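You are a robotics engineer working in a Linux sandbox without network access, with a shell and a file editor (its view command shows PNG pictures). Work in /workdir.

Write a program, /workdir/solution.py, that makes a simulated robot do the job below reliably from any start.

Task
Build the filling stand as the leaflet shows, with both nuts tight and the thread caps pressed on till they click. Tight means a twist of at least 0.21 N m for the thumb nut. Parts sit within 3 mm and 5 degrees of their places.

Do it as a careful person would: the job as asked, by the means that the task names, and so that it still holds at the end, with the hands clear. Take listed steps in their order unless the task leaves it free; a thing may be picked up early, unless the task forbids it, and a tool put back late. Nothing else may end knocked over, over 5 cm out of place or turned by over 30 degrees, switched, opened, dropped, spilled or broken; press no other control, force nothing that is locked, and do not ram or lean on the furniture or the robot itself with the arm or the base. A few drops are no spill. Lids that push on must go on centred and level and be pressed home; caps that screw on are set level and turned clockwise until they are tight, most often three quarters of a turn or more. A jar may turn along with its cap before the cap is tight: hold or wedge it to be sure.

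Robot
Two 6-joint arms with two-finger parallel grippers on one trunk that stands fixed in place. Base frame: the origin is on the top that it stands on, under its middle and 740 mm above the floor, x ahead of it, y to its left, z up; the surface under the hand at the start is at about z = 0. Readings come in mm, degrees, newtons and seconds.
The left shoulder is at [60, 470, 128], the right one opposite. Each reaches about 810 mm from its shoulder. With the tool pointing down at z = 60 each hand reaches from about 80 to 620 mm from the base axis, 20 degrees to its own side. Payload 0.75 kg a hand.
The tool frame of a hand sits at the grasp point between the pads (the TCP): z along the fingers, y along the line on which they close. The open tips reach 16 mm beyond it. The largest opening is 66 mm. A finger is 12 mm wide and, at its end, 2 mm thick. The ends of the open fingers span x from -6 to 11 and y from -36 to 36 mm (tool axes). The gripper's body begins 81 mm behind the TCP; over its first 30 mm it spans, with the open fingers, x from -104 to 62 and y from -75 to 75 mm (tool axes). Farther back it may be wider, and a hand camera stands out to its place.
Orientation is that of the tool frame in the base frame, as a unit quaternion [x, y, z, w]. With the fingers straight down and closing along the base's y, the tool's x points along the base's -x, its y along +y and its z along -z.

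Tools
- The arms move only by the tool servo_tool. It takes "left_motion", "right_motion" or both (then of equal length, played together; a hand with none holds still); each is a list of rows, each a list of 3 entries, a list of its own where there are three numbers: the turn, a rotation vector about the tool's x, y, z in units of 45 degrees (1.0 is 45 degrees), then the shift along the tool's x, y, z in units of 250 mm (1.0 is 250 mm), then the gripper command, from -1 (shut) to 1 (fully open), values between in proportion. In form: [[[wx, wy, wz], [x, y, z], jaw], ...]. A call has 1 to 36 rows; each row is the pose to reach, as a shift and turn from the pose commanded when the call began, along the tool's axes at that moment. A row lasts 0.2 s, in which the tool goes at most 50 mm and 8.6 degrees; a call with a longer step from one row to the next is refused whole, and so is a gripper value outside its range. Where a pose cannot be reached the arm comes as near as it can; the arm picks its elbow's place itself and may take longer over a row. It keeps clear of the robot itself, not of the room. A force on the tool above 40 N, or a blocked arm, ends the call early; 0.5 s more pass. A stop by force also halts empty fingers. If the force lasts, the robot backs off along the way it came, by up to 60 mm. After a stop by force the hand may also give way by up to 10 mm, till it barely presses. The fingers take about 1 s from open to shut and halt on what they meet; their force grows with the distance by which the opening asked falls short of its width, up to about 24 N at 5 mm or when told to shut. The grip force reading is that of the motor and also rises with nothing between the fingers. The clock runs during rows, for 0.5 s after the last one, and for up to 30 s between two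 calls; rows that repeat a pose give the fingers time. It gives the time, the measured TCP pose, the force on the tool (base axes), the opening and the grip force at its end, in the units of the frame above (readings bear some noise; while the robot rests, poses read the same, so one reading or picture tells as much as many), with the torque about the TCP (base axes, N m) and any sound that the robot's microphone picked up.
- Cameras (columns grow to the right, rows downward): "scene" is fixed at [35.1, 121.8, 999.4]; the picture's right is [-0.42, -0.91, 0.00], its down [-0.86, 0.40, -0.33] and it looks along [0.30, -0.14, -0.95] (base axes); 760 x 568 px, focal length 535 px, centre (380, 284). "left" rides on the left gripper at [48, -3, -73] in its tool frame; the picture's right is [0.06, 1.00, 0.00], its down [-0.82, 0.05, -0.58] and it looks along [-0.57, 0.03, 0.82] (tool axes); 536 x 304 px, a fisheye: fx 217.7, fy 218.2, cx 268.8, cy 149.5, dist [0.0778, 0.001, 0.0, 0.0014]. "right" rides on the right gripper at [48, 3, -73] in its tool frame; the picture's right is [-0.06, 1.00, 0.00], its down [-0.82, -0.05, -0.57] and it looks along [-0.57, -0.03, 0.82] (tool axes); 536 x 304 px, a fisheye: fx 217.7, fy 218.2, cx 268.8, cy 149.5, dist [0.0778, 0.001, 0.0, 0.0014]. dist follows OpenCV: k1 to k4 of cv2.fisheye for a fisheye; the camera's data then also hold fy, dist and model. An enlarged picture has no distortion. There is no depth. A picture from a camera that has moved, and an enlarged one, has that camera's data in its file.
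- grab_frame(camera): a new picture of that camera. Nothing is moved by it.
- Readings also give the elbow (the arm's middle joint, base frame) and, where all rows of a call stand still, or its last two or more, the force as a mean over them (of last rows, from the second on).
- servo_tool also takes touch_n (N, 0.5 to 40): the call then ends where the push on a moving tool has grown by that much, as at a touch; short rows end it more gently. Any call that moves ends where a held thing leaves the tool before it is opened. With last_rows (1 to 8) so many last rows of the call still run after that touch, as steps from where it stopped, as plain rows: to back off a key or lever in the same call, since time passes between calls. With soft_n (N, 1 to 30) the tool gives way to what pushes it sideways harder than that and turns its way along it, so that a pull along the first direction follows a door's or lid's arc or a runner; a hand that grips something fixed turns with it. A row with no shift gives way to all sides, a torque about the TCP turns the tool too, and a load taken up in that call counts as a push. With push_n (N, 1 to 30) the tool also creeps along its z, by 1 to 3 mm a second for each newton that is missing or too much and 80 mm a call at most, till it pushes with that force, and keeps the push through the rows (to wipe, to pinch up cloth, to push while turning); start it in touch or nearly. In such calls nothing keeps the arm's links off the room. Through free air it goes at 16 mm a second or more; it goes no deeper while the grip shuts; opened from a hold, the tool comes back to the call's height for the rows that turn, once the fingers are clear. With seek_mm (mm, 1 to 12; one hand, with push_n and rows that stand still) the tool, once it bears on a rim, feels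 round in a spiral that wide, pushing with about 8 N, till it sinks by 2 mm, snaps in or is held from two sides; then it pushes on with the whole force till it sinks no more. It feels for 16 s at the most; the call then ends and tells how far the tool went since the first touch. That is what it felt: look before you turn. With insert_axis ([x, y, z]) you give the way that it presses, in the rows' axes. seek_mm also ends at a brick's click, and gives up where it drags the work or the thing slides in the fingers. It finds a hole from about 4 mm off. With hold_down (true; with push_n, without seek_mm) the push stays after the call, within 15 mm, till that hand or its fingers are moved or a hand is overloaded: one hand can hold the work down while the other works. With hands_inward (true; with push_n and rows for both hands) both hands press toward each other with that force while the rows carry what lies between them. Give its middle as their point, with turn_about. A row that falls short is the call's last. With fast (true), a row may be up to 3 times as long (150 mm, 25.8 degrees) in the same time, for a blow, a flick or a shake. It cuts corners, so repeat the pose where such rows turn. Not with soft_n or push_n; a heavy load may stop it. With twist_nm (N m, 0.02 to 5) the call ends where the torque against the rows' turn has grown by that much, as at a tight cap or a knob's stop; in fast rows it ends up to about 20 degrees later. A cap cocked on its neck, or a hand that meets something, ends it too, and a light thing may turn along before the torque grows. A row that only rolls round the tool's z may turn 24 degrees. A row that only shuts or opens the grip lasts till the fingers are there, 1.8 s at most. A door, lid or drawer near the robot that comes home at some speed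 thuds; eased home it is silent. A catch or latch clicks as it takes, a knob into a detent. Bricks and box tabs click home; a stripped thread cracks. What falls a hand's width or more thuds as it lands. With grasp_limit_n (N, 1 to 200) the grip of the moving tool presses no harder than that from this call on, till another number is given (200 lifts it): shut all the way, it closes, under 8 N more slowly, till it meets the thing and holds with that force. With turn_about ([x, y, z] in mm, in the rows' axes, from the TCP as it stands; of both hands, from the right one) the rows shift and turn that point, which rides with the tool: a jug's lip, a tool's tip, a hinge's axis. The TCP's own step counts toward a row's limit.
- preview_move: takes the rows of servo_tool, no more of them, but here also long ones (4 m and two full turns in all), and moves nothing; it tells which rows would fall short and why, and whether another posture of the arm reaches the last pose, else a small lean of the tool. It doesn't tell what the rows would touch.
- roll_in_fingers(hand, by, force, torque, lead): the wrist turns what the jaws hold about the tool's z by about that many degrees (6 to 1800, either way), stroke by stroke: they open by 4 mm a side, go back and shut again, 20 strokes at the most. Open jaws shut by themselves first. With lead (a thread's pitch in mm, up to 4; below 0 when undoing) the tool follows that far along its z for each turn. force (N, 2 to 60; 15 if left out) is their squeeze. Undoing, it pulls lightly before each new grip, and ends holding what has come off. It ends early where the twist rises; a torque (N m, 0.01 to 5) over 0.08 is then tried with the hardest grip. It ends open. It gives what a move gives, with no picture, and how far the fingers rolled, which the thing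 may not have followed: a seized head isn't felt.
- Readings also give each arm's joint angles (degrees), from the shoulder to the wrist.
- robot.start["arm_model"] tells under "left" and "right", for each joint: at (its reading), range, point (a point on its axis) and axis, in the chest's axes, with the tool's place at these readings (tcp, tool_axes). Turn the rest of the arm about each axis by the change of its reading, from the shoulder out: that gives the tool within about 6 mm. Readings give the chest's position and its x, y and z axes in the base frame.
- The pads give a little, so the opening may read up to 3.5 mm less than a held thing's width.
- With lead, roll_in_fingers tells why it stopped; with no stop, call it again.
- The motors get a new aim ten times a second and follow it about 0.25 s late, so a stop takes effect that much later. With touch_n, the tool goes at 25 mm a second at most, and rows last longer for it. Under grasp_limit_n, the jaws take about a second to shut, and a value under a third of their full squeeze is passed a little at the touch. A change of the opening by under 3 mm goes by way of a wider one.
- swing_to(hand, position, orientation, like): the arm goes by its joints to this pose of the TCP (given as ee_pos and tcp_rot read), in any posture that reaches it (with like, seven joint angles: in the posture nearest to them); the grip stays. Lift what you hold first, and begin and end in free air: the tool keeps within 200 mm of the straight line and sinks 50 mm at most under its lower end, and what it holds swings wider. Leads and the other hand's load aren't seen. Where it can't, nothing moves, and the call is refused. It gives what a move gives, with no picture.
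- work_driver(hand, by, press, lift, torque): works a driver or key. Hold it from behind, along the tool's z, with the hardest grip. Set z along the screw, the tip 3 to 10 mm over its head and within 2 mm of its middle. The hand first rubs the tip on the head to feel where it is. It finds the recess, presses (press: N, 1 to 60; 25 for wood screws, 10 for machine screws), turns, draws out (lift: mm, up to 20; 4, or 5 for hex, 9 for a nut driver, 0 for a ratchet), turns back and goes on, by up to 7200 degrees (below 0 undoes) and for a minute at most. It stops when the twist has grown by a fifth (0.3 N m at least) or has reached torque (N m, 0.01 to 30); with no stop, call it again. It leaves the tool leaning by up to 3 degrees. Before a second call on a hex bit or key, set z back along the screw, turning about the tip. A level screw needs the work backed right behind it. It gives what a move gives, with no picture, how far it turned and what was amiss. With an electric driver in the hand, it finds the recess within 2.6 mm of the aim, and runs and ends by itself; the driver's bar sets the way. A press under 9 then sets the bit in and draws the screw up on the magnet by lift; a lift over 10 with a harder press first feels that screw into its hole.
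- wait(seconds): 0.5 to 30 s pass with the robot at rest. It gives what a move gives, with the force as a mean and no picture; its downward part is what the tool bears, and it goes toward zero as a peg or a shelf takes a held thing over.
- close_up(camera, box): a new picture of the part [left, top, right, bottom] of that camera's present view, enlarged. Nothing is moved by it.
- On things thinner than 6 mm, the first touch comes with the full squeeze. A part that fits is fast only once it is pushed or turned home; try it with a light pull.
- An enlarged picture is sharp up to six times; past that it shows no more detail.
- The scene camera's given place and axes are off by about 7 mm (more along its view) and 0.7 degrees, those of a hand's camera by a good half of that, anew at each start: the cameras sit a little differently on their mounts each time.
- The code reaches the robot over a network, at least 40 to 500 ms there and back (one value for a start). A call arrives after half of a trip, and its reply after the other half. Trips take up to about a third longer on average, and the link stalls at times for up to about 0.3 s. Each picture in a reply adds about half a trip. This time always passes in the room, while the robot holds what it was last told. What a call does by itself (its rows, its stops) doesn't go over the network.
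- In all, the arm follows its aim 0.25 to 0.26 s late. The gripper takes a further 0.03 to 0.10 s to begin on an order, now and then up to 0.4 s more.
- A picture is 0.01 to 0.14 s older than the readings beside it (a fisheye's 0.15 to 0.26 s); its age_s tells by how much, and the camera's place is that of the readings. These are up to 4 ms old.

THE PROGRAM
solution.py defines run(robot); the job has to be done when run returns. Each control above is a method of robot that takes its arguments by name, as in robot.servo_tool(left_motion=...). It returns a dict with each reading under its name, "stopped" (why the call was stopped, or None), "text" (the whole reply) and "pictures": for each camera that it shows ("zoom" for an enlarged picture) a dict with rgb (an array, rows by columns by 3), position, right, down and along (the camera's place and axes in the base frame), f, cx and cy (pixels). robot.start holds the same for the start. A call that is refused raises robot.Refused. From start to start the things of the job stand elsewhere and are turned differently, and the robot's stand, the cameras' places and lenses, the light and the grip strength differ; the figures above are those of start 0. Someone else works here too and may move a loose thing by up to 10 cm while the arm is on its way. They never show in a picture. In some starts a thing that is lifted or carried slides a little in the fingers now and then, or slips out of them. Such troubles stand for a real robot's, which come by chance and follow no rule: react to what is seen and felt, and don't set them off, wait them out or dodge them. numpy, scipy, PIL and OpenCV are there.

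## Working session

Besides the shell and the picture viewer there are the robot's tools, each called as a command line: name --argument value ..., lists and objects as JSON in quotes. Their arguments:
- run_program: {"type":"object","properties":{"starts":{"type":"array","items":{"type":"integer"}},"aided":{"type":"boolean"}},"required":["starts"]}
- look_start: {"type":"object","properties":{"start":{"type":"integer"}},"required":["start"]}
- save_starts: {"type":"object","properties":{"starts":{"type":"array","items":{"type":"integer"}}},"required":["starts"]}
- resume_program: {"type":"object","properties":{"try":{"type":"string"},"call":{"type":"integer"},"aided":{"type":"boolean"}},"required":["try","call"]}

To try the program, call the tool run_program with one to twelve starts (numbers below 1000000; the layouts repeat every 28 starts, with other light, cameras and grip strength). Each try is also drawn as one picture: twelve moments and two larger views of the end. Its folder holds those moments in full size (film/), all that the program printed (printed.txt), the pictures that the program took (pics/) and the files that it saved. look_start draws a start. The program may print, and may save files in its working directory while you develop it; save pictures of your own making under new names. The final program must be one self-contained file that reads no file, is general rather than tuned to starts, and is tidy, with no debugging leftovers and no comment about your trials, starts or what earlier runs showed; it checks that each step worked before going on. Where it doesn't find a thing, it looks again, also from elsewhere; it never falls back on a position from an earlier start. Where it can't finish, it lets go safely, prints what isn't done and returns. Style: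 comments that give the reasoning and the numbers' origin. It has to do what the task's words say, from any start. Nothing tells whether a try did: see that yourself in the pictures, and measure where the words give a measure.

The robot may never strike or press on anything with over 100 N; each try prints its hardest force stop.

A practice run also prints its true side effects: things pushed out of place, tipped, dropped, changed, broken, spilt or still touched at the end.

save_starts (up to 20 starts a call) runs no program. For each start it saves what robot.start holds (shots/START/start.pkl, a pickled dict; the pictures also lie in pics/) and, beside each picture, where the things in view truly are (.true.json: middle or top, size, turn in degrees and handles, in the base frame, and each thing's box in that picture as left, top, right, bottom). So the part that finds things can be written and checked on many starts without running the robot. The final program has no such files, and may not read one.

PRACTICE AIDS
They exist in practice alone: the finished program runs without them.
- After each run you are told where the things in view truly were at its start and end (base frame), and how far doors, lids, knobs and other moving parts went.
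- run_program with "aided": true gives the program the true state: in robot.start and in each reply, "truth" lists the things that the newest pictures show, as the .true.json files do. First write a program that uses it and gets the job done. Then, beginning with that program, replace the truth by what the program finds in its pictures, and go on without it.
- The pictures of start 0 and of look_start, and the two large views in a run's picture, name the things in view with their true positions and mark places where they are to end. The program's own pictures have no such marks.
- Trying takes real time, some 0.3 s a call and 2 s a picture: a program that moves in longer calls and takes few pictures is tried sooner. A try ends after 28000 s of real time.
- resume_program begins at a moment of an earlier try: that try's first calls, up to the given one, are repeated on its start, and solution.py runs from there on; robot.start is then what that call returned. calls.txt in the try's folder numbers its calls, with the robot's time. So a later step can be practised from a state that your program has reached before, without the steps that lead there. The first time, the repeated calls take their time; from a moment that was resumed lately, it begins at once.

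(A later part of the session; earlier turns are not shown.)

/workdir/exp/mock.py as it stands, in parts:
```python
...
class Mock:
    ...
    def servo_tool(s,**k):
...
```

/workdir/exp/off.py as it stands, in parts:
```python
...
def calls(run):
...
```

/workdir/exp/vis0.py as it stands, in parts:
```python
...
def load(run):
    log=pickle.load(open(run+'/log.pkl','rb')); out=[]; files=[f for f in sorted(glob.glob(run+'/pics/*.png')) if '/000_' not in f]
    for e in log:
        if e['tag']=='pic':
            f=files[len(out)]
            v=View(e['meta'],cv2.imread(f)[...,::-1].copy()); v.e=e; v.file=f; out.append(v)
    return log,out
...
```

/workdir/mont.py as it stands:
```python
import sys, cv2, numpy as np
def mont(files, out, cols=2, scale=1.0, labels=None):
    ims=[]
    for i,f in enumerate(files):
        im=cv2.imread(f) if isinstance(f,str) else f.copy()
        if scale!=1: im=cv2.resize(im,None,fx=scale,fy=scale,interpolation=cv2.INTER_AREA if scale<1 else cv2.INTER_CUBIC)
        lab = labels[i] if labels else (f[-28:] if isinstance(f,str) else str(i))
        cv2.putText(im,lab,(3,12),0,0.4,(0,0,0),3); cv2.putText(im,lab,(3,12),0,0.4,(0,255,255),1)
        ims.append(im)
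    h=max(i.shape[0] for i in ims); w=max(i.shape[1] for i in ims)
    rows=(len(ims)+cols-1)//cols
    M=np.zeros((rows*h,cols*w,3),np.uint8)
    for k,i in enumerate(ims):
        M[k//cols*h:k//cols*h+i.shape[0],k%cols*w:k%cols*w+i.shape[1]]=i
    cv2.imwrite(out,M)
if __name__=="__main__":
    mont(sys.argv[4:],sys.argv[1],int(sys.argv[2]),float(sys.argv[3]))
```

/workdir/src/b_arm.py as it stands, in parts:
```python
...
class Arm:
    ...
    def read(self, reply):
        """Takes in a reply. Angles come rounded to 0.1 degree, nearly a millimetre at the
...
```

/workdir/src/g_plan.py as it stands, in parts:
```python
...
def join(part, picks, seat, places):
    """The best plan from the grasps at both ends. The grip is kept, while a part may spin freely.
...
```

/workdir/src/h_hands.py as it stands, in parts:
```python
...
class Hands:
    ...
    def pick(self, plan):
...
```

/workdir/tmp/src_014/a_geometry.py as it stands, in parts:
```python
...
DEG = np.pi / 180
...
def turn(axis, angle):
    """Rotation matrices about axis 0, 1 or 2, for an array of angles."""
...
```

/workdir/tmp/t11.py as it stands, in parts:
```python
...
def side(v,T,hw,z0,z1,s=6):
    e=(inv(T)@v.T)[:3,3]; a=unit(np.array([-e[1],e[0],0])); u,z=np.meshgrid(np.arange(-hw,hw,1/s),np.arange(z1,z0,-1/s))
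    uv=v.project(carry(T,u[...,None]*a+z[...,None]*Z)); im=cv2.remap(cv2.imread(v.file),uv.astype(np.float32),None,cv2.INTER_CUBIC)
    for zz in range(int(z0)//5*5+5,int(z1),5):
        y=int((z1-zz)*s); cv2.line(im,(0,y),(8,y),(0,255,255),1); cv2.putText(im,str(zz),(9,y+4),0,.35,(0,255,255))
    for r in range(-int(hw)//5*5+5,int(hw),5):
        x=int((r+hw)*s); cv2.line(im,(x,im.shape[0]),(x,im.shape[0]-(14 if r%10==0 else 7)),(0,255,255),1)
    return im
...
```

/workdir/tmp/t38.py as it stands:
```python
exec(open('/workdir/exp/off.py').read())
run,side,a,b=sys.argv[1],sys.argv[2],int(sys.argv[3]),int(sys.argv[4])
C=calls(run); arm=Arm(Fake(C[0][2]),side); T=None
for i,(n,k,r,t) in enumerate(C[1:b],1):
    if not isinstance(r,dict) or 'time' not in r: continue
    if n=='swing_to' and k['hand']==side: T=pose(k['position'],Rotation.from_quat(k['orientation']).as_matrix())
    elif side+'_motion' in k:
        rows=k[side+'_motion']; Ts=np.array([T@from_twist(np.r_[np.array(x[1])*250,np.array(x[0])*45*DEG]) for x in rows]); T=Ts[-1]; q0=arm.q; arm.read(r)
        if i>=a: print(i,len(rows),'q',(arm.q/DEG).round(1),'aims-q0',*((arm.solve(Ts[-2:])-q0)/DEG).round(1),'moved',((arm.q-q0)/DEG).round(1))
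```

```bash
cd /workdir; cat > tmp/t44.py <<'EOF'
import glob,re,collections,sys
# attempts per placing
S=collections.defaultdict(list)
for run in sorted(glob.glob(sys.argv[1])):
    n=0
    for l in open(run+'/trace.txt'):
        if ' PICK ' in l: n=0; pick=l
        if ' held hand' in l: n+=1
        if ' PLACED ' in l:
            k=l.split()[2]; S[k].append(n)
            if n>1 or 'seated False' in l: print(run[-8:],pick.strip()[:100],'| tries',n,l.split(k)[1].strip()[:45])
for k,x in S.items(): print(k,len(x),collections.Counter(x))
EOF
python3 tmp/t44.py 'runs/015_*'
```

```text
5_start0 233 PICK nut [ 415. -320.   -0.] right cost 1.7 lean 20 to [297.  16. 200.] | tries 2 seated True sure True fast False [ 0.1  0.1  
5_start0 531 PICK cap [135.  79.   0.] left cost 2.4 lean 10 to [297.  15. 212.] | tries 3 seated False sure True fast False [-0.3 -0.1 
5_start0 825 PICK lid [368. 230.  -1.] left cost 3.4 lean 0 to [160.   0.   0.] | tries 1 seated False sure True fast False [-0.2 -0.4 
5_start1 645 PICK funnel [398. 129.  -0.] right cost 7.1 lean 40 to [ 316. -234.  161.] | tries 2 seated True sure True fast False [-0.  -0.2 -
5_start1 749 PICK strainer [ 587. -510.   -0.] right cost 0.7 lean 10 to [ 320. -165.  218.] | tries 1 seated False sure True fast False [ 0.9 -0.1 
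_start15 64 PICK bottle [ 247. -372.   25.] right cost 19.7 lean 90 to [420.   0.   0.] | tries 1 seated False sure True fast False [-0.9 -0.1 
_start15 450 PICK nut [ 284. -328.   -0.] right cost 0.8 lean 0 to [ 277. -225.  199.] | tries 2 seated True sure True fast False [-0.5  0.4 -
_start15 654 PICK cap [ 402. -258.   -0.] right cost 3.4 lean 20 to [302.  30. 212.] | tries 2 seated True sure True fast True [0. 0. 0. 0. 
_start15 728 PICK funnel [478.  82.   1.] left cost 14.4 lean 80 to [290. -97. 161.] | tries 2 seated True sure True fast False [ 0.6 -0.3 -
5_start2 60 PICK bottle [ 130. -266.   -0.] right cost 0.2 lean 10 to [326. -31.  18.] | tries 2 seated True sure True fast False [0. 0. 0. 0.
5_start2 239 PICK nut [100.  31.   1.] left cost 0.8 lean 10 to [324.  29. 200.] | tries 2 seated True sure True fast False [ 0.1  0.  -
5_start2 673 PICK cap [265. 188.  -0.] left cost 2.7 lean 10 to [324.  29. 212.] | tries 3 seated True sure True fast True [0. 0. 0. 0. 
5_start2 892 PICK lid [376. 208.  -0.] left cost 3.4 lean 0 to [200. -60.   0.] | tries 1 seated False sure True fast False [ 0.8  0.7 
5_start3 231 PICK nut [ 266. -313.    0.] right cost 1.6 lean 20 to [316.  20. 199.] | tries 3 seated True sure True fast False [ 0.7 -0.4 -
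5_start3 647 PICK cap [ 143. -191.   -0.] right cost 3.3 lean 20 to [318.  20. 212.] | tries 3 seated False sure True fast False [-0.6  0.1 
5_start3 773 PICK funnel [441. 108.   0.] left cost 4.0 lean 40 to [ 319. -107.  161.] | tries 2 seated True sure True fast False [ 0.8 -0.3 -
5_start3 900 PICK strainer [ 581. -441.   -0.] right cost 0.5 lean 0 to [ 318. -108.  218.] | tries 1 seated False sure True fast False [-1.8  0.5 
5_start4 149 PICK spacer [ 129. -369.   -0.] right cost 2.7 lean 30 to [319.  22. 134.] | tries 3 seated True sure True fast False [0. 0. 0. 0.
5_start4 247 PICK rail [ 489. -103.   14.] right cost 3.7 lean 10 to [ 322. -107.  184.] | tries 1 seated False sure True fast False [-1.1  0.6 
5_start4 299 PICK nut [432. 226.   0.] left cost 0.7 lean 10 to [320.  22. 200.] | tries 3 seated True sure True fast False [-0.9  0.5 -
5_start4 627 PICK cap [219. -80.   0.] left cost 3.1 lean 10 to [319.  21. 212.] | tries 2 seated True sure True fast True [0. 0. 0. 0. 
5_start4 709 PICK funnel [284. 147.   0.] right cost 2.3 lean 30 to [320. -38. 161.] | tries 2 seated True sure True fast False [-0.8  0.6 -
5_start6 67 PICK bottle [ 438. -492.    0.] right cost 0.0 lean 0 to [ 315. -176.   18.] | tries 7 seated True sure False fast False [0. 0. 0. 0
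5_start6 830 PICK cap [124. -78.   0.] right cost 2.4 lean 10 to [321. -48. 211.] | tries 1 seated False sure True fast False [-1.   0.3 
5_start6 866 PICK cap [321. -47. 211.] right cost 1.3 lean 10 to [321. -48. 211.] | tries 2 seated False sure True fast False [-0.8  0.2 
5_start6 936 PICK cap [321. -47. 211.] right cost 1.2 lean 10 to [ 308. -303.  211.] | tries 1 seated False sure True fast False [0.2 0.5 0.
5_start6 1014 PICK cap [ 379. -362.   -0.] right cost 2.9 lean 10 to [320. -47. 211.] | tries 2 seated False sure True fast False [-0.8  0.2 
5_start8 243 PICK nut [ 241. -242.    0.] right cost 2.1 lean 20 to [320.  17. 200.] | tries 4 seated True sure True fast False [ 0.2 -0.5 -
tray 8 Counter({1: 8})
bottle 25 Counter({1: 23, 2: 1, 7: 1})
spacer 16 Counter({1: 15, 3: 1})
rail 9 Counter({1: 9})
nut 16 Counter({1: 10, 2: 3, 3: 2, 4: 1})
cap 21 Counter({1: 14, 2: 4, 3: 3})
funnel 21 Counter({1: 17, 2: 4})
strainer 21 Counter({1: 21})
lid 20 Counter({1: 20})
```

```bash
cd /workdir; awk '$1>=830' runs/015_start6/trace.txt | cut -c1-130 | grep -v "settle\|loose\| grip"; echo; awk '$1>=531 && $1<=640' runs/015_start0/trace.txt | cut -c1-130 | grep -v "settle\|loose\| grip"; echo;  awk '$1>=647 && $1<=750' runs/015_start3/trace.txt | cut -c1-130 | grep -v "settle\|loose\| grip"
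```

```text
 830 TIGHT
 830 PICK cap [124. -78.   0.] right cost 2.4 lean 10 to [321. -48. 211.]
 838    fit cap held hand c77 b72 t99 r79 n88 moved [ 0.1  0.3 -0.1  0.   0.3 -0. ]
 850    sink 10.3 -> -4.1 rel [-3.2  0.9  1.9] 8
 863    sink 3.9 -> 1.3 rel [-1.5  0.9 -0.7] 13
 866    fit cap seated hand c94 b43 t98 r87 n83 moved [-1.   0.3  0.1 -0.1 -0.2  0. ]
 866 PLACED cap seated False sure True fast False [-1.   0.3  0.1 -0.1 -0.2  0. ]
 866 PICK cap [321. -47. 211.] right cost 1.3 lean 10 to [321. -48. 211.]
 868    fit cap seated hand c98 b78 t67 r88 n69 moved [ 0.7  0.4 -0.  -0.1  0.1  0. ]
 873    fit cap held hand c89 b81 t98 r90 n83 moved [-0.7  0.3  0.2 -0.2  1.2  0. ]
 883    sink 8.4 -> 2.2 rel [-1.  -1.2  8.2] 7
 885    fit cap held hand c86 b80 t98 r87 n86 moved [-0.2 -0.   0.3 -0.5  0.  -0. ]
 886    fit cap held scene b89 r100 s100 moved [-0.  0.  0. -0.  0. -0.]
 912    sink 8.9 -> -0.5 rel [-0.5 -0.   5.5] 14
 933    sink 7.5 -> 2.4 rel [-0.6  0.1  0.4] 21
 936    fit cap seated hand c100 b95 t97 r86 n84 moved [-0.8  0.2  0.2  0.3 -0.3  0. ]
 936 PLACED cap seated False sure True fast False [-0.8  0.2  0.2  0.3 -0.3  0. ]
 936 PICK cap [321. -47. 211.] right cost 1.2 lean 10 to [ 308. -303.  211.]
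 938    fit cap seated hand c100 b82 t92 r81 n80 moved [ 0.4 -0.  -0.   0.1  0.  -0. ]
 945    fit cap held hand c68 b83 t50 r89 n72 moved [ 0.7  0.5 -0.3  0.3 -0.7 -0. ]
 954    sink 10.1 -> -0.1 rel [-1.2  0.5  5.9] 6
 984    sink 7.9 -> -0.5 rel [-3.2 -0.3 -2.5] 30
 987    fit cap seated hand c100 b95 t59 r78 n89 moved [0.2 0.5 0.1 0.1 0.2 0. ]
 987 PLACED cap seated False sure True fast False [0.2 0.5 0.1 0.1 0.2 0. ]
 987 PICK cap [ 309. -303.  212.] right cost 1.1 lean 10 to [ 309. -302.  211.]
 989    fit cap seated hand c94 b24 t83 r87 n75 moved [ 0.1  0.1  0.  -0.1 -0.  -0. ]
 994    fit cap held hand c77 b45 t83 r87 n81 moved [-0.5  0.3 -0.   0.1  1.6  0. ]
1007    sink 9.1 -> -2.2 rel [-1.7  1.3  3.8] 9
1011    !! None snap w 14.9
1011    sink 5.8 -> 2.5 rel [-3.   1.5  0.5] 4
1014    fit cap seated hand c92 b36 t90 r84 n88 moved [ 0.4  0.1  0.1 -0.  -0.   0. ]
1014 PLACED cap seated True sure True fast True [0. 0. 0. 0. 0. 0.]
1014 PICK cap [ 379. -362.   -0.] right cost 2.9 lean 10 to [320. -47. 211.]
1023    fit cap held hand c81 b73 t99 r76 n81 moved [ 0.2  0.2 -0.  -0.   0.1 -0. ]
1045    sink 13.1 -> 2.1 rel [-3.9 -0.7  8.1] 8
1047    fit cap held hand c71 b78 t99 r77 n86 moved [-0.4  0.   0.1 -0.6  1.7  0. ]
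1048    fit cap held scene b100 r82 n1 moved [ 0.  0. -0. -0.  0.  0.]
1066    sink 9.0 -> -0.2 rel [-1.7  0.2  5.8] 9
1088    sink 7.8 -> 1.7 rel [-1.9  0.9 -0.3] 22
1091    fit cap seated hand c97 b52 t95 r90 n86 moved [-0.8  0.2  0.1 -0.  -0.3  0. ]
1091 PLACED cap seated False sure True fast False [-0.8  0.2  0.1 -0.  -0.3  0. ]
1091 PICK cap [321. -47. 211.] right cost 1.3 lean 10 to [321. -47. 211.]
1093    fit cap seated hand c100 b99 t98 r85 n82 moved [ 0.1 -0.2  0.1  0.3 -0.1 -0. ]
1098    fit cap held hand c78 b89 t100 r84 n91 moved [-0.1  0.3 -0.1 -0.1  1.4  0. ]

 531 TIGHT
 531 PICK cap [135.  79.   0.] left cost 2.4 lean 10 to [297.  15. 212.]
 540    fit cap held hand c86 b93 t95 r79 s85 n96 moved [-0.9 -0.2  0.1 -0.   0.1 -0. ]
 562    sink 8.6 -> 3.2 rel [2.7 0.7 9.2] 5
 564    fit cap held hand c87 b91 t94 r74 s78 n93 moved [-0.2 -0.1  0.2  0.1  0.3  0. ]
 565    fit cap held scene b95 r75 s100 n68 moved [ 0. -0. -0.  0.  0.  0.] [-1.   2.2  0.  -0.  -0.   0.9]
 585    sink 9.1 -> 3.3 rel [3.  0.3 9.3] 6
 587    fit cap held hand c85 b91 t92 r76 s85 n92 moved [-0.1  0.   0.   0.2  0.1  0. ] [ 0.5 -2.2 -0.   0.   0.  -0.9]
 588    fit cap held scene b95 r92 s100 n60 moved [-0. -0.  0.  0. -0.  0.]
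 609    sink 8.8 -> -1.4 rel [0.9 0.6 4.6] 4
 626    sink 6.6 -> 2.7 rel [0.9 0.6 0.7] 17
 629    fit cap seated hand c97 b93 t94 r75 s99 n95 moved [-0.3 -0.1 -0.2 -0.1  0.3  0. ]
 629 PLACED cap seated False sure True fast False [-0.3 -0.1 -0.2 -0.1  0.3  0. ]
 629 PICK cap [297.  16. 212.] right cost 1.6 lean 20 to [297.  16. 212.]
 632    fit cap seated hand c95 b65 t96 r78 n88 moved [-0.8 -0.   0.2 -0.1 -0.3 -0. ]
 640    fit cap held hand c81 b70 t98 r91 n92 moved [-0.1  0.1  0.5 -0.   0.  -0. ]

 647 SURVEY 22 missing [] cpu 15 [ 52. 136.  32.] [('cap', [143.0, -191.0, -0.0, -0.0, -0.0, 0.0])]
 647 PICK cap [ 143. -191.   -0.] right cost 3.3 lean 20 to [318.  20. 212.]
 656    fit cap held hand c87 b67 r90 n88 moved [-0.7  0.2  0.4  0.  -0.2 -0. ]
 667    sink 10.3 -> 1.4 rel [-1.3  0.1  7.4] 7
 669    fit cap held hand c85 b64 r90 n84 moved [-0.3  0.   0.3  0.1 -0.1 -0. ]
 670    fit cap held scene r83 moved [ 0.  0. -0.  0. -0. -0.]
 683    sink 10.2 -> 3.1 rel [-4.4  1.1  9.1] 9
 685    fit cap held hand c87 b76 r90 n87 moved [-0.2 -0.   0.1 -0.1  0.6 -0. ]
 686    fit cap held scene r84 moved [ 0.  0. -0. -0.  0. -0.]
 699    sink 8.3 -> 2.8 rel [-4.5 -0.1  8.8] 9
 700    !! stopped in row 2 (right hand): it sank and bears again, or is held from two sides; the commanded pose is now the measur
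 709    sink 2.0 -> 1.6 rel [-1.6  0.1 -0.4] 8
 712    fit cap seated hand c100 b75 t94 r69 n80 moved [-0.6  0.1  0.4 -0.3 -0.4  0. ]
 712 PLACED cap seated False sure True fast False [-0.6  0.1  0.4 -0.3 -0.4  0. ]
 712 PICK cap [319.  21. 212.] left cost 1.6 lean 20 to [318.  20. 212.]
 715    fit cap seated hand c98 b93 t86 r81 s92 n94 moved [1.2 0.  0.3 0.1 0.3 0. ]
 721    fit cap held hand c87 b91 t86 r79 s95 n91 moved [ 0.2 -0.1  0.5 -0.   0.4 -0. ]
 725    sink 7.3 -> -1.4 rel [-1.1 -0.9  4.6] 2
 733    !! None snap w 15.0
 733    sink 6.6 -> 2.4 rel [-1.  -0.5  0.4] 8
 736    fit cap seated hand c98 b94 t87 r83 n94 moved [ 0.2 -0.  -0.1 -0.   0.2  0. ]
 736 PLACED cap seated True sure True fast True [0. 0. 0. 0. 0. 0.]
 736 PICK cap [ 173. -366.   -0.] right cost 2.9 lean 10 to [ 319. -236.  211.]
 746    fit cap held hand c94 b98 t77 r91 n76 moved [-0.1  0.2  0.8  0.2  1.8 -0. ]
```

```bash
cd /workdir; export OMP_NUM_THREADS=1; cat > tmp/t45.py <<'EOF'
exec(open('/workdir/exp/off.py').read())
for run in sorted(glob.glob('runs/015_*')):
    L=open(run+'/trace.txt').read().split('\n'); C=calls(run); side=None
    for j,l in enumerate(L):
        if 'PICK' in l: side='left' if 'left' in l else 'right'; lean=l.split('lean')[1].split()[0]
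        if 'PLACED cap' in l:
            s=[m for m in L[:j] if ' sink ' in m][-1]; e=int(s.split()[0]); n=int(s.split()[-1])
            R=[C[i][2] for i in range(e-n+1,e+1) if 'time' in C[i][2]][-11:]
            z0=R[-1][side+'_ee_pos'][2]
            print(run[-7:],e,side[0],lean,'FAST' if 'fast True' in l else 'no  ','q2 %.0f'%R[-1][side+'_joint angles'][3],' '.join('%.1f/%.0f'%(r[side+'_ee_pos'][2]-z0,r[side+'_contact_force'][2]) for r in R))
EOF
python3 tmp/t45.py
```

```text
_start0 626 l 10 no   q2 66 0.4/-5 0.6/-9 0.1/-0 0.1/7 0.2/10 0.2/9 0.2/10 0.4/-7 0.2/3 0.2/-1 0.0/7
_start0 661 r 20 FAST q2 55 1.3/8 1.6/-11 1.3/2 1.4/6 1.5/-4 1.2/-3 1.4/-10 0.9/2 1.1/6 1.0/11 0.0/3
_start0 689 r 10 FAST q2 84 3.6/4 2.1/6 1.2/0 0.8/-3 0.9/-5 0.0/1
_start1 569 r 10 FAST q2 52 3.0/-4 1.8/-0 1.9/7 1.2/-1 0.9/6 0.9/4 0.0/-12
_start1 593 r 10 FAST q2 91 3.6/0 2.4/4 1.4/-1 1.3/-0 0.0/1
start15 698 r 20 FAST q2 52 3.5/-2 3.4/-8 2.9/-0 1.8/-5 0.9/10 0.7/-2 0.9/10 1.6/-2 0.5/-4 0.4/13 0.0/-5
start15 725 r 10 FAST q2 87 4.6/-5 3.5/-2 3.1/-1 1.9/4 0.8/1 0.4/-0 0.3/4 0.0/4
_start2 670 r 10 FAST q2 95 2.5/-2 0.7/1 0.7/-2 0.6/1 0.6/3 0.4/12 0.0/1
  File "/workdir/tmp/t45.py", line 9, in <module>
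    z0=R[-1][side+'_ee_pos'][2]
       ~^^^^
IndexError: list index out of range
```

```bash
cd /workdir; export OMP_NUM_THREADS=1; sed -i 's/\[-11:\]$/[-11:]\n            if not R: continue/' tmp/t45.py; python3 tmp/t45.py | tail -n +9; python3 tmp/t38.py runs/015_start0 right 650 662 | cut -c1-170;  python3 tmp/t38.py runs/015_start6 right 851 864 | cut -c1-170; python3 tmp/t38.py runs/015_start6 right 922 934 | cut -c1-170
```

```text
_start3 709 r 20 no   q2 52 0.5/-6 1.0/-11 0.8/-6 0.2/8 0.1/9 -0.1/17 0.2/-10 0.0/-1
_start3 733 l 20 FAST q2 62 2.2/-9 0.9/1 0.6/8 0.6/13 0.7/2 1.0/-9 0.5/6 0.0/12
_start3 770 r 10 FAST q2 82 3.5/3 2.9/1 2.2/-0 2.2/-4 1.1/-2 1.2/-3 0.7/1 0.8/10 0.6/11 0.6/8 0.0/13
_start4 661 l 10 FAST q2 46 3.7/9 1.3/2 1.5/-8 1.5/1 1.6/0 1.5/-3 2.5/-13 0.0/-2
_start4 686 r 10 FAST q2 80 3.7/-0 2.5/3 1.3/2 1.2/-4 1.1/3 0.0/8
_start6 863 r 10 no   q2 54 0.4/-5 1.0/-11 0.4/-3 0.9/-3 0.7/-5 0.1/8 -0.2/8 -0.5/14 -0.4/-1 -0.3/10 0.0/-12
_start6 933 r 10 no   q2 43 1.9/-2 1.4/10 1.0/2 0.6/21 -0.3/19 -0.2/17 0.0/3 -0.1/8 0.3/-10 0.0/-8 0.0/-0
_start6 984 r 10 no   q2 91 2.7/11 2.5/11 1.0/18 1.4/9 1.4/16 1.4/5 1.3/9 1.3/6 1.2/8 1.1/8 0.0/9
_start6 1011 r 10 FAST q2 96 2.0/-4 1.0/1 1.0/-3 0.0/-3
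_start6 1088 r 10 no   q2 57 2.4/-7 2.1/-1 1.6/8 1.3/8 1.1/4 1.3/0 1.8/-3 1.2/14 0.9/2 0.1/8 0.0/2
_start8 686 l 20 FAST q2 63 1.8/-3 1.2/3 1.1/-1 1.0/-6 1.0/-4 0.8/15 0.0/10
_start8 712 r 10 FAST q2 83 3.2/2 0.5/6 0.2/12 0.1/6 0.0/1
650 2 q [65.5 25.2 55.1  0.  80.1  0. ] aims-q0 [ 0.   0.5 -0.4  0.  -0.3 -0.1] [ 0.  -1.2 -0.4  0.  -0.3 -0.1] moved [ 0.   0.1 -0.  -0.  -0.   0. ]
651 2 q [65.5 25.2 55.1  0.  80.1  0. ] aims-q0 [-0.   0.5 -0.4  0.1 -0.3 -0.1] [-0.  -1.2 -0.4  0.1 -0.3 -0.1] moved [ 0.  0.  0.  0.  0. -0.]
652 2 q [65.5 25.2 55.   0.  80.3  0. ] aims-q0 [-0.   0.7 -0.4  0.1 -0.3 -0.1] [-0.  -1.1 -0.4  0.1 -0.3 -0.1] moved [ 0.  -0.  -0.1 -0.   0.2 -0. ]
653 2 q [65.5 25.3 55.   0.  80.2  0. ] aims-q0 [-0.   0.9 -0.4  0.1 -0.5 -0.1] [-0.  -0.9 -0.4  0.1 -0.5 -0.1] moved [-0.   0.1 -0.   0.  -0.1  0. ]
654 2 q [65.5 25.3 55.   0.  80.2  0. ] aims-q0 [-0.   0.5 -0.3  0.  -0.4 -0.1] [-0.  -1.2 -0.3  0.  -0.4 -0.1] moved [ 0. -0. -0.  0.  0.  0.]
655 2 q [65.5 25.3 54.8  0.  80.4  0. ] aims-q0 [-0.   0.7 -0.3  0.  -0.4 -0.1] [-0.  -1.1 -0.3  0.  -0.4 -0.1] moved [-0.   0.1 -0.2 -0.   0.2 -0. ]
656 2 q [65.5 25.4 54.9  0.  80.3  0. ] aims-q0 [-0.   0.9 -0.2  0.1 -0.6 -0.1] [-0.  -0.9 -0.2  0.1 -0.6 -0.1] moved [ 0.   0.   0.   0.  -0.1  0. ]
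657 2 q [65.5 25.5 54.6  0.  80.6  0. ] aims-q0 [-0.   1.  -0.2  0.1 -0.5 -0.1] [-0.  -0.8 -0.2  0.1 -0.5 -0.1] moved [-0.   0.1 -0.3  0.   0.3 -0. ]
658 2 q [65.5 25.6 54.5  0.  80.7  0. ] aims-q0 [-0.   1.2  0.1  0.  -0.8 -0.1] [-0.  -0.7  0.1  0.  -0.8 -0.1] moved [ 0.   0.1 -0.1 -0.   0.1 -0. ]
659 2 q [65.5 25.6 54.5 -0.  80.7  0. ] aims-q0 [-0.   0.5  0.2  0.1 -0.9 -0.1] [-0.  -1.2  0.2  0.1 -0.9 -0.1] moved [ 0. -0. -0. -0. -0.  0.]
660 2 q [65.5 25.6 54.5 -0.  80.6  0. ] aims-q0 [-0.1  0.7  0.2  0.1 -0.9 -0.1] [-0.1 -1.1  0.2  0.1 -0.9 -0.1] moved [-0. -0.  0.  0. -0. -0.]
661 2 q [65.5 25.3 55.2 -0.  80.2 -0. ] aims-q0 [-0.1  0.9  0.1  0.1 -0.8 -0.1] [-0.1 -1.   0.1  0.1 -0.8 -0.1] moved [-0.  -0.3  0.7 -0.  -0.5 -0. ]
851 2 q [59.8 24.7 54.3 -2.7 92.7  2.6] aims-q0 [ 0.   0.4 -0.4 -0.   0.4 -0.1] [ 0.  -1.  -0.4 -0.   0.4 -0.1] moved [ 0.  -0.1  0.6 -0.  -0.1  0.1]
852 2 q [59.8 24.8 54.3 -2.7 92.8  2.7] aims-q0 [-0.   0.5 -1.  -0.   0.5 -0.2] [-0.  -1.  -1.  -0.   0.5 -0.2] moved [ 0.   0.  -0.1 -0.   0.   0.1]
853 2 q [59.8 24.8 54.3 -2.7 92.8  2.4] aims-q0 [-0.   0.7 -0.9 -0.   0.5 -0.3] [-0.  -0.9 -0.9 -0.   0.5 -0.3] moved [ 0.  -0.  -0.  -0.  -0.  -0.3]
854 2 q [59.8 24.8 54.  -2.7 93.   2.4] aims-q0 [-0.   0.9 -0.9  0.   0.5 -0. ] [-0.  -0.7 -0.9  0.   0.5 -0. ] moved [-0.   0.1 -0.3  0.   0.2 -0. ]
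855 2 q [59.8 25.  53.9 -2.7 93.2  2.4] aims-q0 [-0.   1.1 -0.7 -0.   0.2 -0. ] [-0.  -0.6 -0.7 -0.   0.2 -0. ] moved [ 0.   0.1 -0.1 -0.   0.2 -0. ]
856 2 q [59.8 25.1 53.6 -2.7 93.4  2.4] aims-q0 [-0.   0.4 -0.5 -0.   0.1 -0. ] [-0.  -1.1 -0.5 -0.   0.1 -0. ] moved [-0.   0.1 -0.3  0.   0.2 -0. ]
857 2 q [59.8 25.2 53.5 -2.6 93.5  2.4] aims-q0 [-0.   0.6 -0.2 -0.  -0.2 -0. ] [-0.  -0.9 -0.2 -0.  -0.2 -0. ] moved [-0.   0.1 -0.1  0.1  0.1  0. ]
858 2 q [59.8 25.2 53.6 -2.6 93.5  2.5] aims-q0 [ 0.   0.8 -0.1 -0.1 -0.3 -0.1] [ 0.  -0.8 -0.1 -0.1 -0.3 -0.1] moved [ 0.   0.   0.1  0.  -0.1  0. ]
859 2 q [59.8 25.2 53.6 -2.6 93.4  2.5] aims-q0 [ 0.   0.9 -0.2 -0.1 -0.2 -0.1] [ 0.  -0.8 -0.2 -0.1 -0.2 -0.1] moved [ 0.  -0.   0.1  0.  -0.   0. ]
860 2 q [59.8 24.9 54.2 -2.6 93.   2.4] aims-q0 [ 0.   1.  -0.3 -0.1 -0.2 -0.1] [ 0.  -0.7 -0.3 -0.1 -0.2 -0.1] moved [-0.1 -0.3  0.6  0.  -0.4 -0. ]
861 2 q [59.8 24.9 54.2 -2.6 93.   2.4] aims-q0 [ 0.1  1.1 -0.8 -0.1  0.2 -0.1] [ 0.1 -0.6 -0.8 -0.1  0.2 -0.1] moved [ 0. -0. -0. -0. -0.  0.]
862 2 q [59.9 24.9 54.2 -2.8 93.   2.6] aims-q0 [ 0.   1.3 -0.8 -0.1  0.2 -0.1] [ 0.  -0.5 -0.8 -0.1  0.2 -0.1] moved [ 0.1 -0.  -0.  -0.2  0.   0.2]
863 2 q [59.8 24.9 54.2 -2.6 93.   2.6] aims-q0 [-0.   1.5 -0.8  0.1  0.2 -0.2] [-0.  -0.4 -0.8  0.1  0.2 -0.2] moved [-0.1 -0.  -0.   0.2 -0.  -0. ]
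922 2 q [ 55.7  32.1  42.7   8.3 104.7 -58.1] aims-q0 [ 0.   1.4  0.1 -0.  -0.9 -0. ] [ 0.  -0.4  0.1 -0.  -0.9 -0. ] moved [-0.   0.6 -0.9  0.   0.7  0. ]
923 2 q [ 55.7  32.2  42.4   8.4 104.8 -58.1] aims-q0 [ 0.   0.3  1.  -0.1 -1.7 -0. ] [ 0.  -1.1  1.  -0.1 -1.7 -0. ] moved [-0.1  0.1 -0.3  0.1  0.2 -0. ]
924 2 q [ 55.7  32.3  42.4   8.4 104.8 -58.1] aims-q0 [ 0.1  0.5  1.3 -0.1 -1.8 -0. ] [ 0.1 -1.   1.3 -0.1 -1.8 -0. ] moved [ 0.   0.1 -0.  -0.   0.   0. ]
925 2 q [ 55.8  32.6  41.9   8.2 105.3 -57.9] aims-q0 [ 0.1  0.3  1.3 -0.1 -1.8 -0. ] [ 0.1 -1.1  1.3 -0.1 -1.8 -0. ] moved [ 0.1  0.3 -0.5 -0.2  0.5  0.2]
926 2 q [ 55.8  32.4  42.3   8.2 105.  -57.9] aims-q0 [ 0.   0.3  1.8  0.  -2.3 -0.3] [ 0.  -1.1  1.8  0.  -2.3 -0.3] moved [ 0.  -0.2  0.4  0.  -0.3 -0. ]
927 2 q [ 55.8  32.   43.2   8.2 104.2 -57.9] aims-q0 [-0.   0.5  1.4  0.  -2.  -0.2] [-0.  -1.   1.4  0.  -2.  -0.2] moved [ 0.  -0.4  0.9 -0.  -0.8  0. ]
928 2 q [ 55.8  31.5  44.    8.2 103.6 -57.9] aims-q0 [-0.   0.7  0.5  0.  -1.2 -0.3] [-0.  -0.8  0.5  0.  -1.2 -0.3] moved [-0.  -0.5  0.8 -0.  -0.6 -0. ]
929 2 q [ 55.8  31.6  43.9   8.2 103.7 -57.9] aims-q0 [-0.   0.8 -0.3  0.  -0.6 -0.3] [-0.  -0.7 -0.3  0.  -0.6 -0.3] moved [-0.   0.1 -0.1  0.   0.1  0. ]
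930 2 q [ 55.8  31.6  43.9   8.1 103.7 -57.9] aims-q0 [-0.   1.  -0.2  0.  -0.7 -0.3] [-0.  -0.6 -0.2  0.  -0.7 -0.3] moved [ 0.  -0.   0.  -0.1 -0.   0. ]
931 2 q [ 55.8  31.6  43.9   8.2 103.8 -57.9] aims-q0 [-0.1  1.2 -0.2  0.1 -0.7 -0.3] [-0.1 -0.5 -0.2  0.1 -0.7 -0.3] moved [-0.  -0.  -0.   0.1  0.1 -0. ]
932 2 q [ 55.8  31.6  43.9   8.2 103.7 -57.7] aims-q0 [-0.   1.4 -0.2  0.1 -0.8 -0.3] [-0.  -0.4 -0.2  0.1 -0.8 -0.3] moved [ 0.   0.   0.  -0.  -0.1  0.2]
933 2 q [ 55.8  32.3  42.6   8.2 104.8 -57.8] aims-q0 [-0.   1.5 -0.2  0.1 -0.7 -0.4] [-0.  -0.3 -0.2  0.1 -0.7 -0.4] moved [ 0.   0.7 -1.3  0.   1.1 -0.1]
```

```bash
cd /workdir; awk '$1>=755 && $1<=800' runs/015_start1/trace.txt | cut -c1-150 | grep -v "loose\| grip"; echo; awk '$1>=905 && $1<=950' runs/015_start3/trace.txt | cut -c1-150 | grep -v "loose\| grip"; echo;  awk '$1>=255 && $1<=299' runs/015_start4/trace.txt | cut -c1-150 | grep -v "loose\| grip"
cat > solution.py <<'EOF'
import numpy as np
def run(robot):
    r=robot.servo_tool(left_motion=[[[0,-0.1*k,0],[0,0,0],1] for k in (1,2,3,4,5,5,5)])
    a=np.array(r['left_ee_pos'])
    from scipy.spatial.transform import Rotation as R
    M=R.from_quat(r['left_tcp_rot']).as_matrix()
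    try:
        r=robot.servo_tool(left_motion=[[[0,0,0],[0,0,0],1]]*10,push_n=10,insert_axis=(-M[2]).tolist())
        print(M[:,2],np.array(r['left_ee_pos'])-a,r['stopped'])
    except robot.Refused as e: print(e)
EOF
```

```text
 756    fit strainer held hand s87 b100 t84 r66 f87 f83 s95 moved [-0.3 -0.1 -0.8  0.1 -0.3 -0. ]
 759    settle [-1.7 -0.1  4.7] -> [-1.3 -1.   4.5] 2
 763    sink 8.5 -> -3.2 rel [-1.3  0.2 12.8] 4
 769    sink 2.4 -> 0.2 rel [0.1 1.9 0.5] 5
 772    fit strainer seated hand s88 b96 t85 r92 f88 f85 f91 s98 c100 n82 moved [ 0.9 -0.1  1.5  2.7 -5.3  0. ]
 772 PLACED strainer seated False sure True fast False [ 0.9 -0.1  1.5  2.7 -5.3  0. ]
 772 PICK strainer [ 320. -166.  220.] right cost 0.3 lean 0 to [ 320. -165.  218.]
 774    fit strainer seated hand s92 b86 t100 r79 f93 f81 f87 s90 s61 moved [-0.9 -0.2 -0.8  0.   0.8 -0. ]
 776    settle [-1.4  1.   1.5] -> [1.  0.4 1.5] 1
 780    fit strainer held hand s74 b91 r90 f90 f76 f83 s98 s58 moved [ 1.1 -0.2 -0.7 -0.2 -1.7 -0. ]
 786    settle [-0.4  0.9  5. ] -> [-1.  -0.8  2.7] 5
 789    sink 6.7 -> -1.0 rel [-0.9  2.5 15. ] 3
 791    sink 1.4 -> -0.0 rel [-1.   1.4  0.3] 1
 794    fit strainer seated hand s98 b77 r70 f88 f88 f97 s99 s69 c98 moved [-0.3 -0.7  0.1  0.1  0.1  0. ]
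 794 PLACED strainer seated True sure True fast False [0. 0. 0. 0. 0. 0.]
 794 PICK lid [185. 175.   0.] right cost 1.4 lean 20 to [ 320. -165.  232.]

 907    fit strainer held hand s69 b94 t84 r59 f95 f78 f64 s90 moved [-2.3 -0.1 -0.1 -0.1  2.7 -0. ]
 909    settle [0.1 0.2 4.6] -> [-0.4 -1.1  4.2] 1
 913    sink 8.2 -> -0.5 rel [-1.2 -1.1 15.5] 4
 923    sink 3.2 -> 0.0 rel [-2.9 -1.6  0.3] 9
 926    fit strainer seated hand s61 b100 t72 r66 f75 f22 f31 s91 moved [-1.8  0.5 -3.2 -0.   7.1 -0. ]
 926 PLACED strainer seated False sure True fast False [-1.8  0.5 -3.2 -0.   7.1 -0. ]
 926 PICK strainer [ 319. -106.  215.] right cost 0.5 lean 0 to [ 318. -108.  218.]
 928    fit strainer seated hand s58 b71 t95 r67 f93 f28 f47 s74 s95 moved [-0.9  2.  -0.3 -0.2  0.4  0. ]
 930    settle [1.  0.6 0.8] -> [0.1 0.  1. ] 1
 934    fit strainer held hand s85 b86 t63 r77 f78 f75 f29 s62 s83 moved [ 0.4  0.   3.3  0.   4.  -0. ]
 937    settle [ 1.1 -0.7  6.2] -> [-0.8 -1.2  6.3] 2
 941    sink 10.3 -> -1.4 rel [-1.9  0.3 14.6] 4
 947    sink 2.5 -> 0.1 rel [-1.6 -0.   0.4] 5
 950    fit strainer seated hand s79 b88 t64 r72 f83 f92 f32 s72 s82 c62 n80 n64 moved [-0.3  0.6  0.3 -0.2 -0.1  0. ]
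 950 PLACED strainer seated True sure True fast False [0. 0. 0. 0. 0. 0.]
 950 PICK lid [143. 206.  -0.] right cost 2.5 lean 30 to [ 319. -107.  232.]

 255    fit rail held scene r92 b56 t79 s94 moved [-0.  0. -0.  0. -0. -0.]
 260    settle [1.1 0.2 2.5] -> [-0.8 -0.7  2.6] 4
 263    sink 6.6 -> -1.0 rel [-0.3  0.2 33. ] 3
 270    sink 7.9 -> 7.8 rel [-0.5  0.2  8.1] 6
 273    fit rail seated hand r94 b93 moved [-1.   0.7  8.3  1.8  0.1  0. ]
 274    fit rail seated scene r94 b65 t78 s79 moved [-0.1 -0.1  0.1 -1.6  0.  -0. ]
 274 PLACED rail seated False sure True fast False [-1.1  0.6  8.4  0.2  0.1 -0. ]
 274 PICK rail [ 323. -105.  192.] right cost 1.1 lean 0 to [ 322. -106.  184.]
 276    fit rail seated hand r84 b55 moved [ 0.7  0.3  0.2  0.  -0.   0. ]
 279    settle [ 0.8 -0.5  2.1] -> [ 0.2 -0.3  1.4] 2
 283    fit rail held hand r87 moved [ 1.2  0.6  0.5 -0.   0.1  0. ]
 284    fit rail held scene r91 b59 t81 s98 moved [-0. -0.  0.  0. -0.  0.]
 287    settle [ 0.7 -0.1  2. ] -> [-0.3 -0.7  2.3] 2
 290    sink 6.3 -> -0.0 rel [-0.5  1.3 34. ] 3
 295    sink 1.0 -> 0.8 rel [-2.  -0.3  1.1] 4
 298    fit rail seated hand r87 b89 moved [ 0.  -1.1  0.4  0.1 -0.1  0. ]
 299    fit rail seated scene r90 b61 t78 moved [ 0.2  0.1 -0.1  0.1 -0.  -0. ]
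 299 PLACED rail seated True sure True fast False [0. 0. 0. 0. 0. 0.]
 299 PICK nut [432. 226.   0.] left cost 0.7 lean 10 to [320.  22. 200.]
```

run_program --starts '[0]' --aided true

```text
start 0: the program ran to its end; ended at 5 s after 2 calls; force stops 0; side effects: none; picture: runs/016_start0/film.png
truly, at the start (base frame, mm): stand base middle [298.0, -110.0, 111.0], turned -87.0 degrees; drip tray middle [408.0, -90.0, 11.0], turned -89.0 degrees; uncapped bottle middle [293.0, -457.0, 77.0], turned 155.0 degrees; filling funnel middle [346.0, 107.0, 41.0], turned -92.0 degrees; funnel rail middle [509.0, -115.0, 18.0], turned -90.0 degrees; uncapped bottle middle [565.0, -418.0, 77.0], turned 100.0 degrees; filling funnel middle [569.0, 166.0, 39.0], turned 108.0 degrees; strainer middle [381.0, -407.0, 9.0], turned -13.0 degrees; strainer middle [220.0, -371.0, 9.0], turned 31.0 degrees; uncapped bottle middle [341.0, -316.0, 77.0], turned -21.0 degrees; filling funnel middle [258.0, 109.0, 41.0], turned -92.0 degrees; funnel lid middle [360.0, 232.0, 13.0], turned -72.0 degrees; funnel lid middle [477.0, 231.0, 13.0], turned 98.0 degrees; spacer middle [148.0, 143.0, 25.0], turned 77.0 degrees; strainer middle [138.0, -105.0, 9.0], turned 10.0 degrees; spacer middle [470.0, -297.0, 25.0], turned 140.0 degrees
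truly, at the end (base frame, mm): stand base middle [298.0, -110.0, 111.0], turned -87.0 degrees; drip tray middle [408.0, -90.0, 11.0], turned -89.0 degrees; uncapped bottle middle [293.0, -457.0, 77.0], turned 155.0 degrees; filling funnel middle [346.0, 107.0, 41.0], turned -92.0 degrees; funnel rail middle [509.0, -115.0, 18.0], turned -90.0 degrees; uncapped bottle middle [565.0, -418.0, 77.0], turned 100.0 degrees; filling funnel middle [569.0, 166.0, 39.0], turned 108.0 degrees; strainer middle [381.0, -407.0, 9.0], turned -13.0 degrees; strainer middle [220.0, -371.0, 9.0], turned 31.0 degrees; uncapped bottle middle [341.0, -316.0, 77.0], turned -21.0 degrees; filling funnel middle [258.0, 109.0, 41.0], turned -92.0 degrees; funnel lid middle [360.0, 232.0, 13.0], turned -72.0 degrees; funnel lid middle [477.0, 231.0, 13.0], turned 98.0 degrees; spacer middle [148.0, 143.0, 25.0], turned 77.0 degrees; strainer middle [138.0, -105.0, 9.0], turned 10.0 degrees; spacer middle [470.0, -297.0, 25.0], turned 140.0 degrees
[ 0.36573648  0.02210033 -0.93045602] [ -0.7  -0.4 -35.9] None
```

```bash
cd /workdir; export OMP_NUM_THREADS=1; cat > tmp/t46.py <<'EOF'
exec(open('/workdir/exp/off.py').read())
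NOM={'drip tray':25,'uncapped bottle':95,'spacer':159,'funnel rail':188,'thumb nut':200,'thread cap':220,'filling funnel':199,'strainer':227,'funnel lid':244}
for run in sorted(glob.glob(sys.argv[1])):
    C=calls(run); tr=[r['truth'] for n,k,r,t in C if isinstance(r,dict) and r.get('truth')]
    if not tr: continue
    b0=[t for t in tr[0] if 'base' in t['name']][0]; tr=tr[-1]; b=[t for t in tr if 'base' in t['name']][0]; R=turn(2,b['yaw']*DEG); out=collections.defaultdict(list)
    for t in tr:
        if t is b: continue
        p=R.T@(np.array(t['centre'])-b['centre']); x=min([-128,-68,0,68,128],key=lambda x:abs(x-p[0]))
        out[t['name'].split()[-1]].append('%.0f,%.0f,%.0f/%d'%(p[0]-x,p[1],t['centre'][2]-NOM.get(t['name'],0),t['tilt']))
    print(run[-7:],'base',np.array(b['centre'][:2])-b0['centre'][:2],b['yaw']-b0['yaw'],'; '.join(k+' '+' '.join(v) for k,v in out.items()))
EOF
python3 tmp/t46.py 'runs/015_*'; python3 - <<'EOF'
import json,glob
f=sorted(glob.glob('/workdir/shots/*/pics/*scene*.true.json'))[0]; t=json.load(open(f)); print(t[0] if isinstance(t,list) else list(t.items())[:1])
EOF
```

```text
_start0 base [0. 0.] 0.0 tray -0,-1,0/0; bottle 1,-1,0/0 1,-2,0/0 1,-1,0/0; funnel -1,1,0/0 -2,-1,0/0 -2,1,0/0; rail -1,0,0/0; strainer -2,0,0/0 -2,2,0/0 -2,1,0/0; lid -2,1,0/0 -2,-0,0/0; spacer -0,-1,0/0 -1,-1,0/0
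_start1 base [0. 0.] 0.0 tray 0,0,0/0; bottle 2,-2,0/0 1,-2,0/0 2,-0,0/0; funnel -2,0,0/0 -2,-0,0/0 -2,-1,0/0; rail -1,1,0/0; strainer -2,-1,0/0 -2,-1,0/0 -1,-0,0/0; lid -2,-1,0/0 -3,0,0/0; spacer -0,0,0/0 -1,-1,0/0
start15 base [0. 0.] 0.0 tray 1,-1,0/0; bottle 3,-3,0/0 -1,-1,0/0 4,-3,0/0; funnel -1,1,0/0 1,-1,0/0 0,-1,0/0; rail 0,0,0/0; strainer 227,114,-218/0 -1,1,0/0 201,231,-218/0; lid -184,41,-231/0 -273,86,-231/0; spacer 0,-0,0/0 1,-1,0/0
_start2 base [0. 0.] 0.0 tray 0,0,0/0; bottle -0,-1,0/0 1,-1,0/0 1,1,0/0; funnel -0,-2,0/0 -1,-1,0/0 -1,1,0/0; rail 0,0,0/0; strainer -1,0,0/0 -0,-1,0/0 -2,1,0/0; lid -2,1,0/0 -0,-3,0/0; spacer 0,1,0/0 -0,-2,0/0
_start3 base [1. 0.] -1.0 tray 0,0,0/0; bottle 2,-2,0/1 1,-1,0/0 2,-3,0/0; funnel -0,-0,0/0 -2,1,0/0 -2,1,0/0; rail -1,-0,0/0; strainer -0,-0,0/0 -2,2,0/0 -3,3,0/0; lid -3,1,0/0 -0,-0,0/0; spacer -0,-0,0/0 -0,1,0/0
_start4 base [0. 0.] 0.0 tray 1,-0,0/0; bottle 2,-2,0/0 3,-1,0/0 3,-1,0/0; funnel 2,0,0/0 0,0,0/0 0,-0,0/0; rail 1,-1,0/0; strainer 3,0,0/0 -1,0,0/0 0,-0,0/0; lid 0,1,0/0 2,0,0/0; spacer 0,-0,0/0 1,0,0/0
_start6 base [0. 1.] 0.0 tray 0,-1,0/0; bottle 3,-2,0/0 -1,88,-57/110 3,-2,0/0; funnel -185,-73,-160/0 -108,179,-177/63 -94,-66,-158/0; rail 1,0,0/0; strainer 57,152,-218/0 -26,-156,-218/0 214,257,-218/0; lid -197,268,-231/0 -229,54,-231/0; spacer 1,0,0/0 1,-0,0/0
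_start8 base [0. 0.] 0.0 tray -1,0,0/0; bottle 1,-2,0/0 -1,0,0/0 1,-1,0/0; funnel -1,1,0/0 -2,0,0/0 -2,1,0/0; rail -1,0,0/0; strainer -2,2,0/0 -3,2,0/0 -2,1,0/0; lid -2,1,0/0 -1,1,0/0; spacer -1,0,0/0 0,-0,0/0
[('time_s', 0.0)]
```

```bash
cd /workdir; export OMP_NUM_THREADS=1; cat > tmp/t47.py <<'EOF'
exec(open('/workdir/exp/off.py').read())
for run in sorted(glob.glob('runs/01[345]_*')):
    C=calls(run); tr=[r['truth'] for n,k,r,t in C if isinstance(r,dict) and r.get('truth')]
    if not tr: continue
    tr=tr[-1]; b=[t for t in tr if 'tray' in t['name']][0]; R=turn(2,b['yaw']*DEG); out=[]
    for t in tr:
        if 'bottle' in t['name'] and abs(t['centre'][2]-95)<3:
            p=R.T@(np.array(t['centre'])-b['centre']); x=min([-68,0,68],key=lambda x:abs(x-p[0]))
            out.append('%4d: %4.1f,%4.1f y%4d'%(x,p[0]-x,p[1],t['yaw']))
    print(run[-11:],b['yaw'],' | '.join(sorted(out)))
print([t for t in tr if 'bottle' in t['name']][0], b)
EOF
python3 tmp/t47.py; python3 -c "
import cv2; a=cv2.imread('/workdir/runs/015_start15/film.png'); print(a.shape)"; ls runs/015_start15/film
```

```text
/013_start0 -89.0 
/013_start1 -90.0 
013_start11 -94.0 
/013_start2 -90.0 
/013_start3 -91.0 
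/013_start4 -90.0 
/013_start6 -93.0 
/013_start7 -90.0 
/014_start0 -87.0    0:  1.1, 0.9 y-157 |  -68: -0.1,-0.4 y  -4
/014_start1 -93.0 
014_start11 -79.0    0: -0.8, 1.2 y -96 |   68:  0.2,-0.0 y-125 |  -68: -1.0, 1.2 y  58
/014_start2 -71.0    0: -0.7,-1.9 y  30 |   68: -0.9, 1.2 y -24 |  -68:  0.0, 2.3 y -80
/014_start3 -52.0    0:  0.8,-0.6 y -49 |   68:  1.0, 0.6 y-113 |  -68:  1.6, 1.1 y  17
/014_start4 -89.0    0:  2.0, 1.0 y-115 |  -68: -1.0, 2.2 y 113
/014_start6 -103.0    0: -0.7,-1.2 y  79 |   68:  0.9,-0.5 y-159 |  -68:  1.6, 3.1 y  45
/014_start7 -100.0    0:  0.2,-1.0 y-133 |   68:  0.1,-0.2 y -21 |  -68:  0.3,-1.8 y -33
/015_start0 -87.0    0:  1.0,-0.1 y-157 |   68:  1.1,-0.6 y 148 |  -68:  0.9,-0.5 y  12
/015_start1 -93.0    0:  1.1,-1.9 y 166 |   68:  2.2,-2.3 y 158 |  -68:  1.9,-0.5 y -43
015_start15 -96.0    0:  2.2,-1.8 y -48 |   68:  2.6,-1.6 y  44 |  -68: -2.3,-0.4 y  57
/015_start2 -88.0    0: -0.0,-1.0 y -96 |   68:  1.1, 0.6 y -40 |  -68:  0.9,-0.7 y  15
/015_start3 -91.0    0:  2.0,-2.0 y -86 |   68:  1.0,-0.8 y-151 |  -68:  2.0,-3.2 y -21
/015_start4 -89.0    0:  2.0,-1.0 y-115 |   68:  1.0,-2.2 y  60 |  -68:  2.0,-0.8 y 113
/015_start6 -93.0   68:  3.2,-1.3 y 167 |  -68:  3.0,-1.4 y  58
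/015_start8 -90.0    0:  2.0,-2.0 y 132 |   68:  2.0,-1.0 y 164 |  -68:  0.0, 0.0 y-137
{'name': 'uncapped bottle', 'centre': [316.0, -116.0, 95.0], 'size': [50.0, 48.0, 154.0], 'yaw': 132.0, 'tilt': 0, 'foot_top_z': [18.0, 172.0]} {'name': 'drip tray', 'centre': [318.0, -114.0, 25.0], 'size': [226.0, 59.0, 22.0], 'yaw': -90.0, 'tilt': 0, 'foot_top_z': [14.0, 36.0]}
(1000, 1280, 3)
00_0s.png
01_31s.png
02_96s.png
03_184s.png
04_267s.png
05_373s.png
06_576s.png
07_817s.png
08_1007s.png
09_1187s.png
10_1461s.png
11_1653s.png
```

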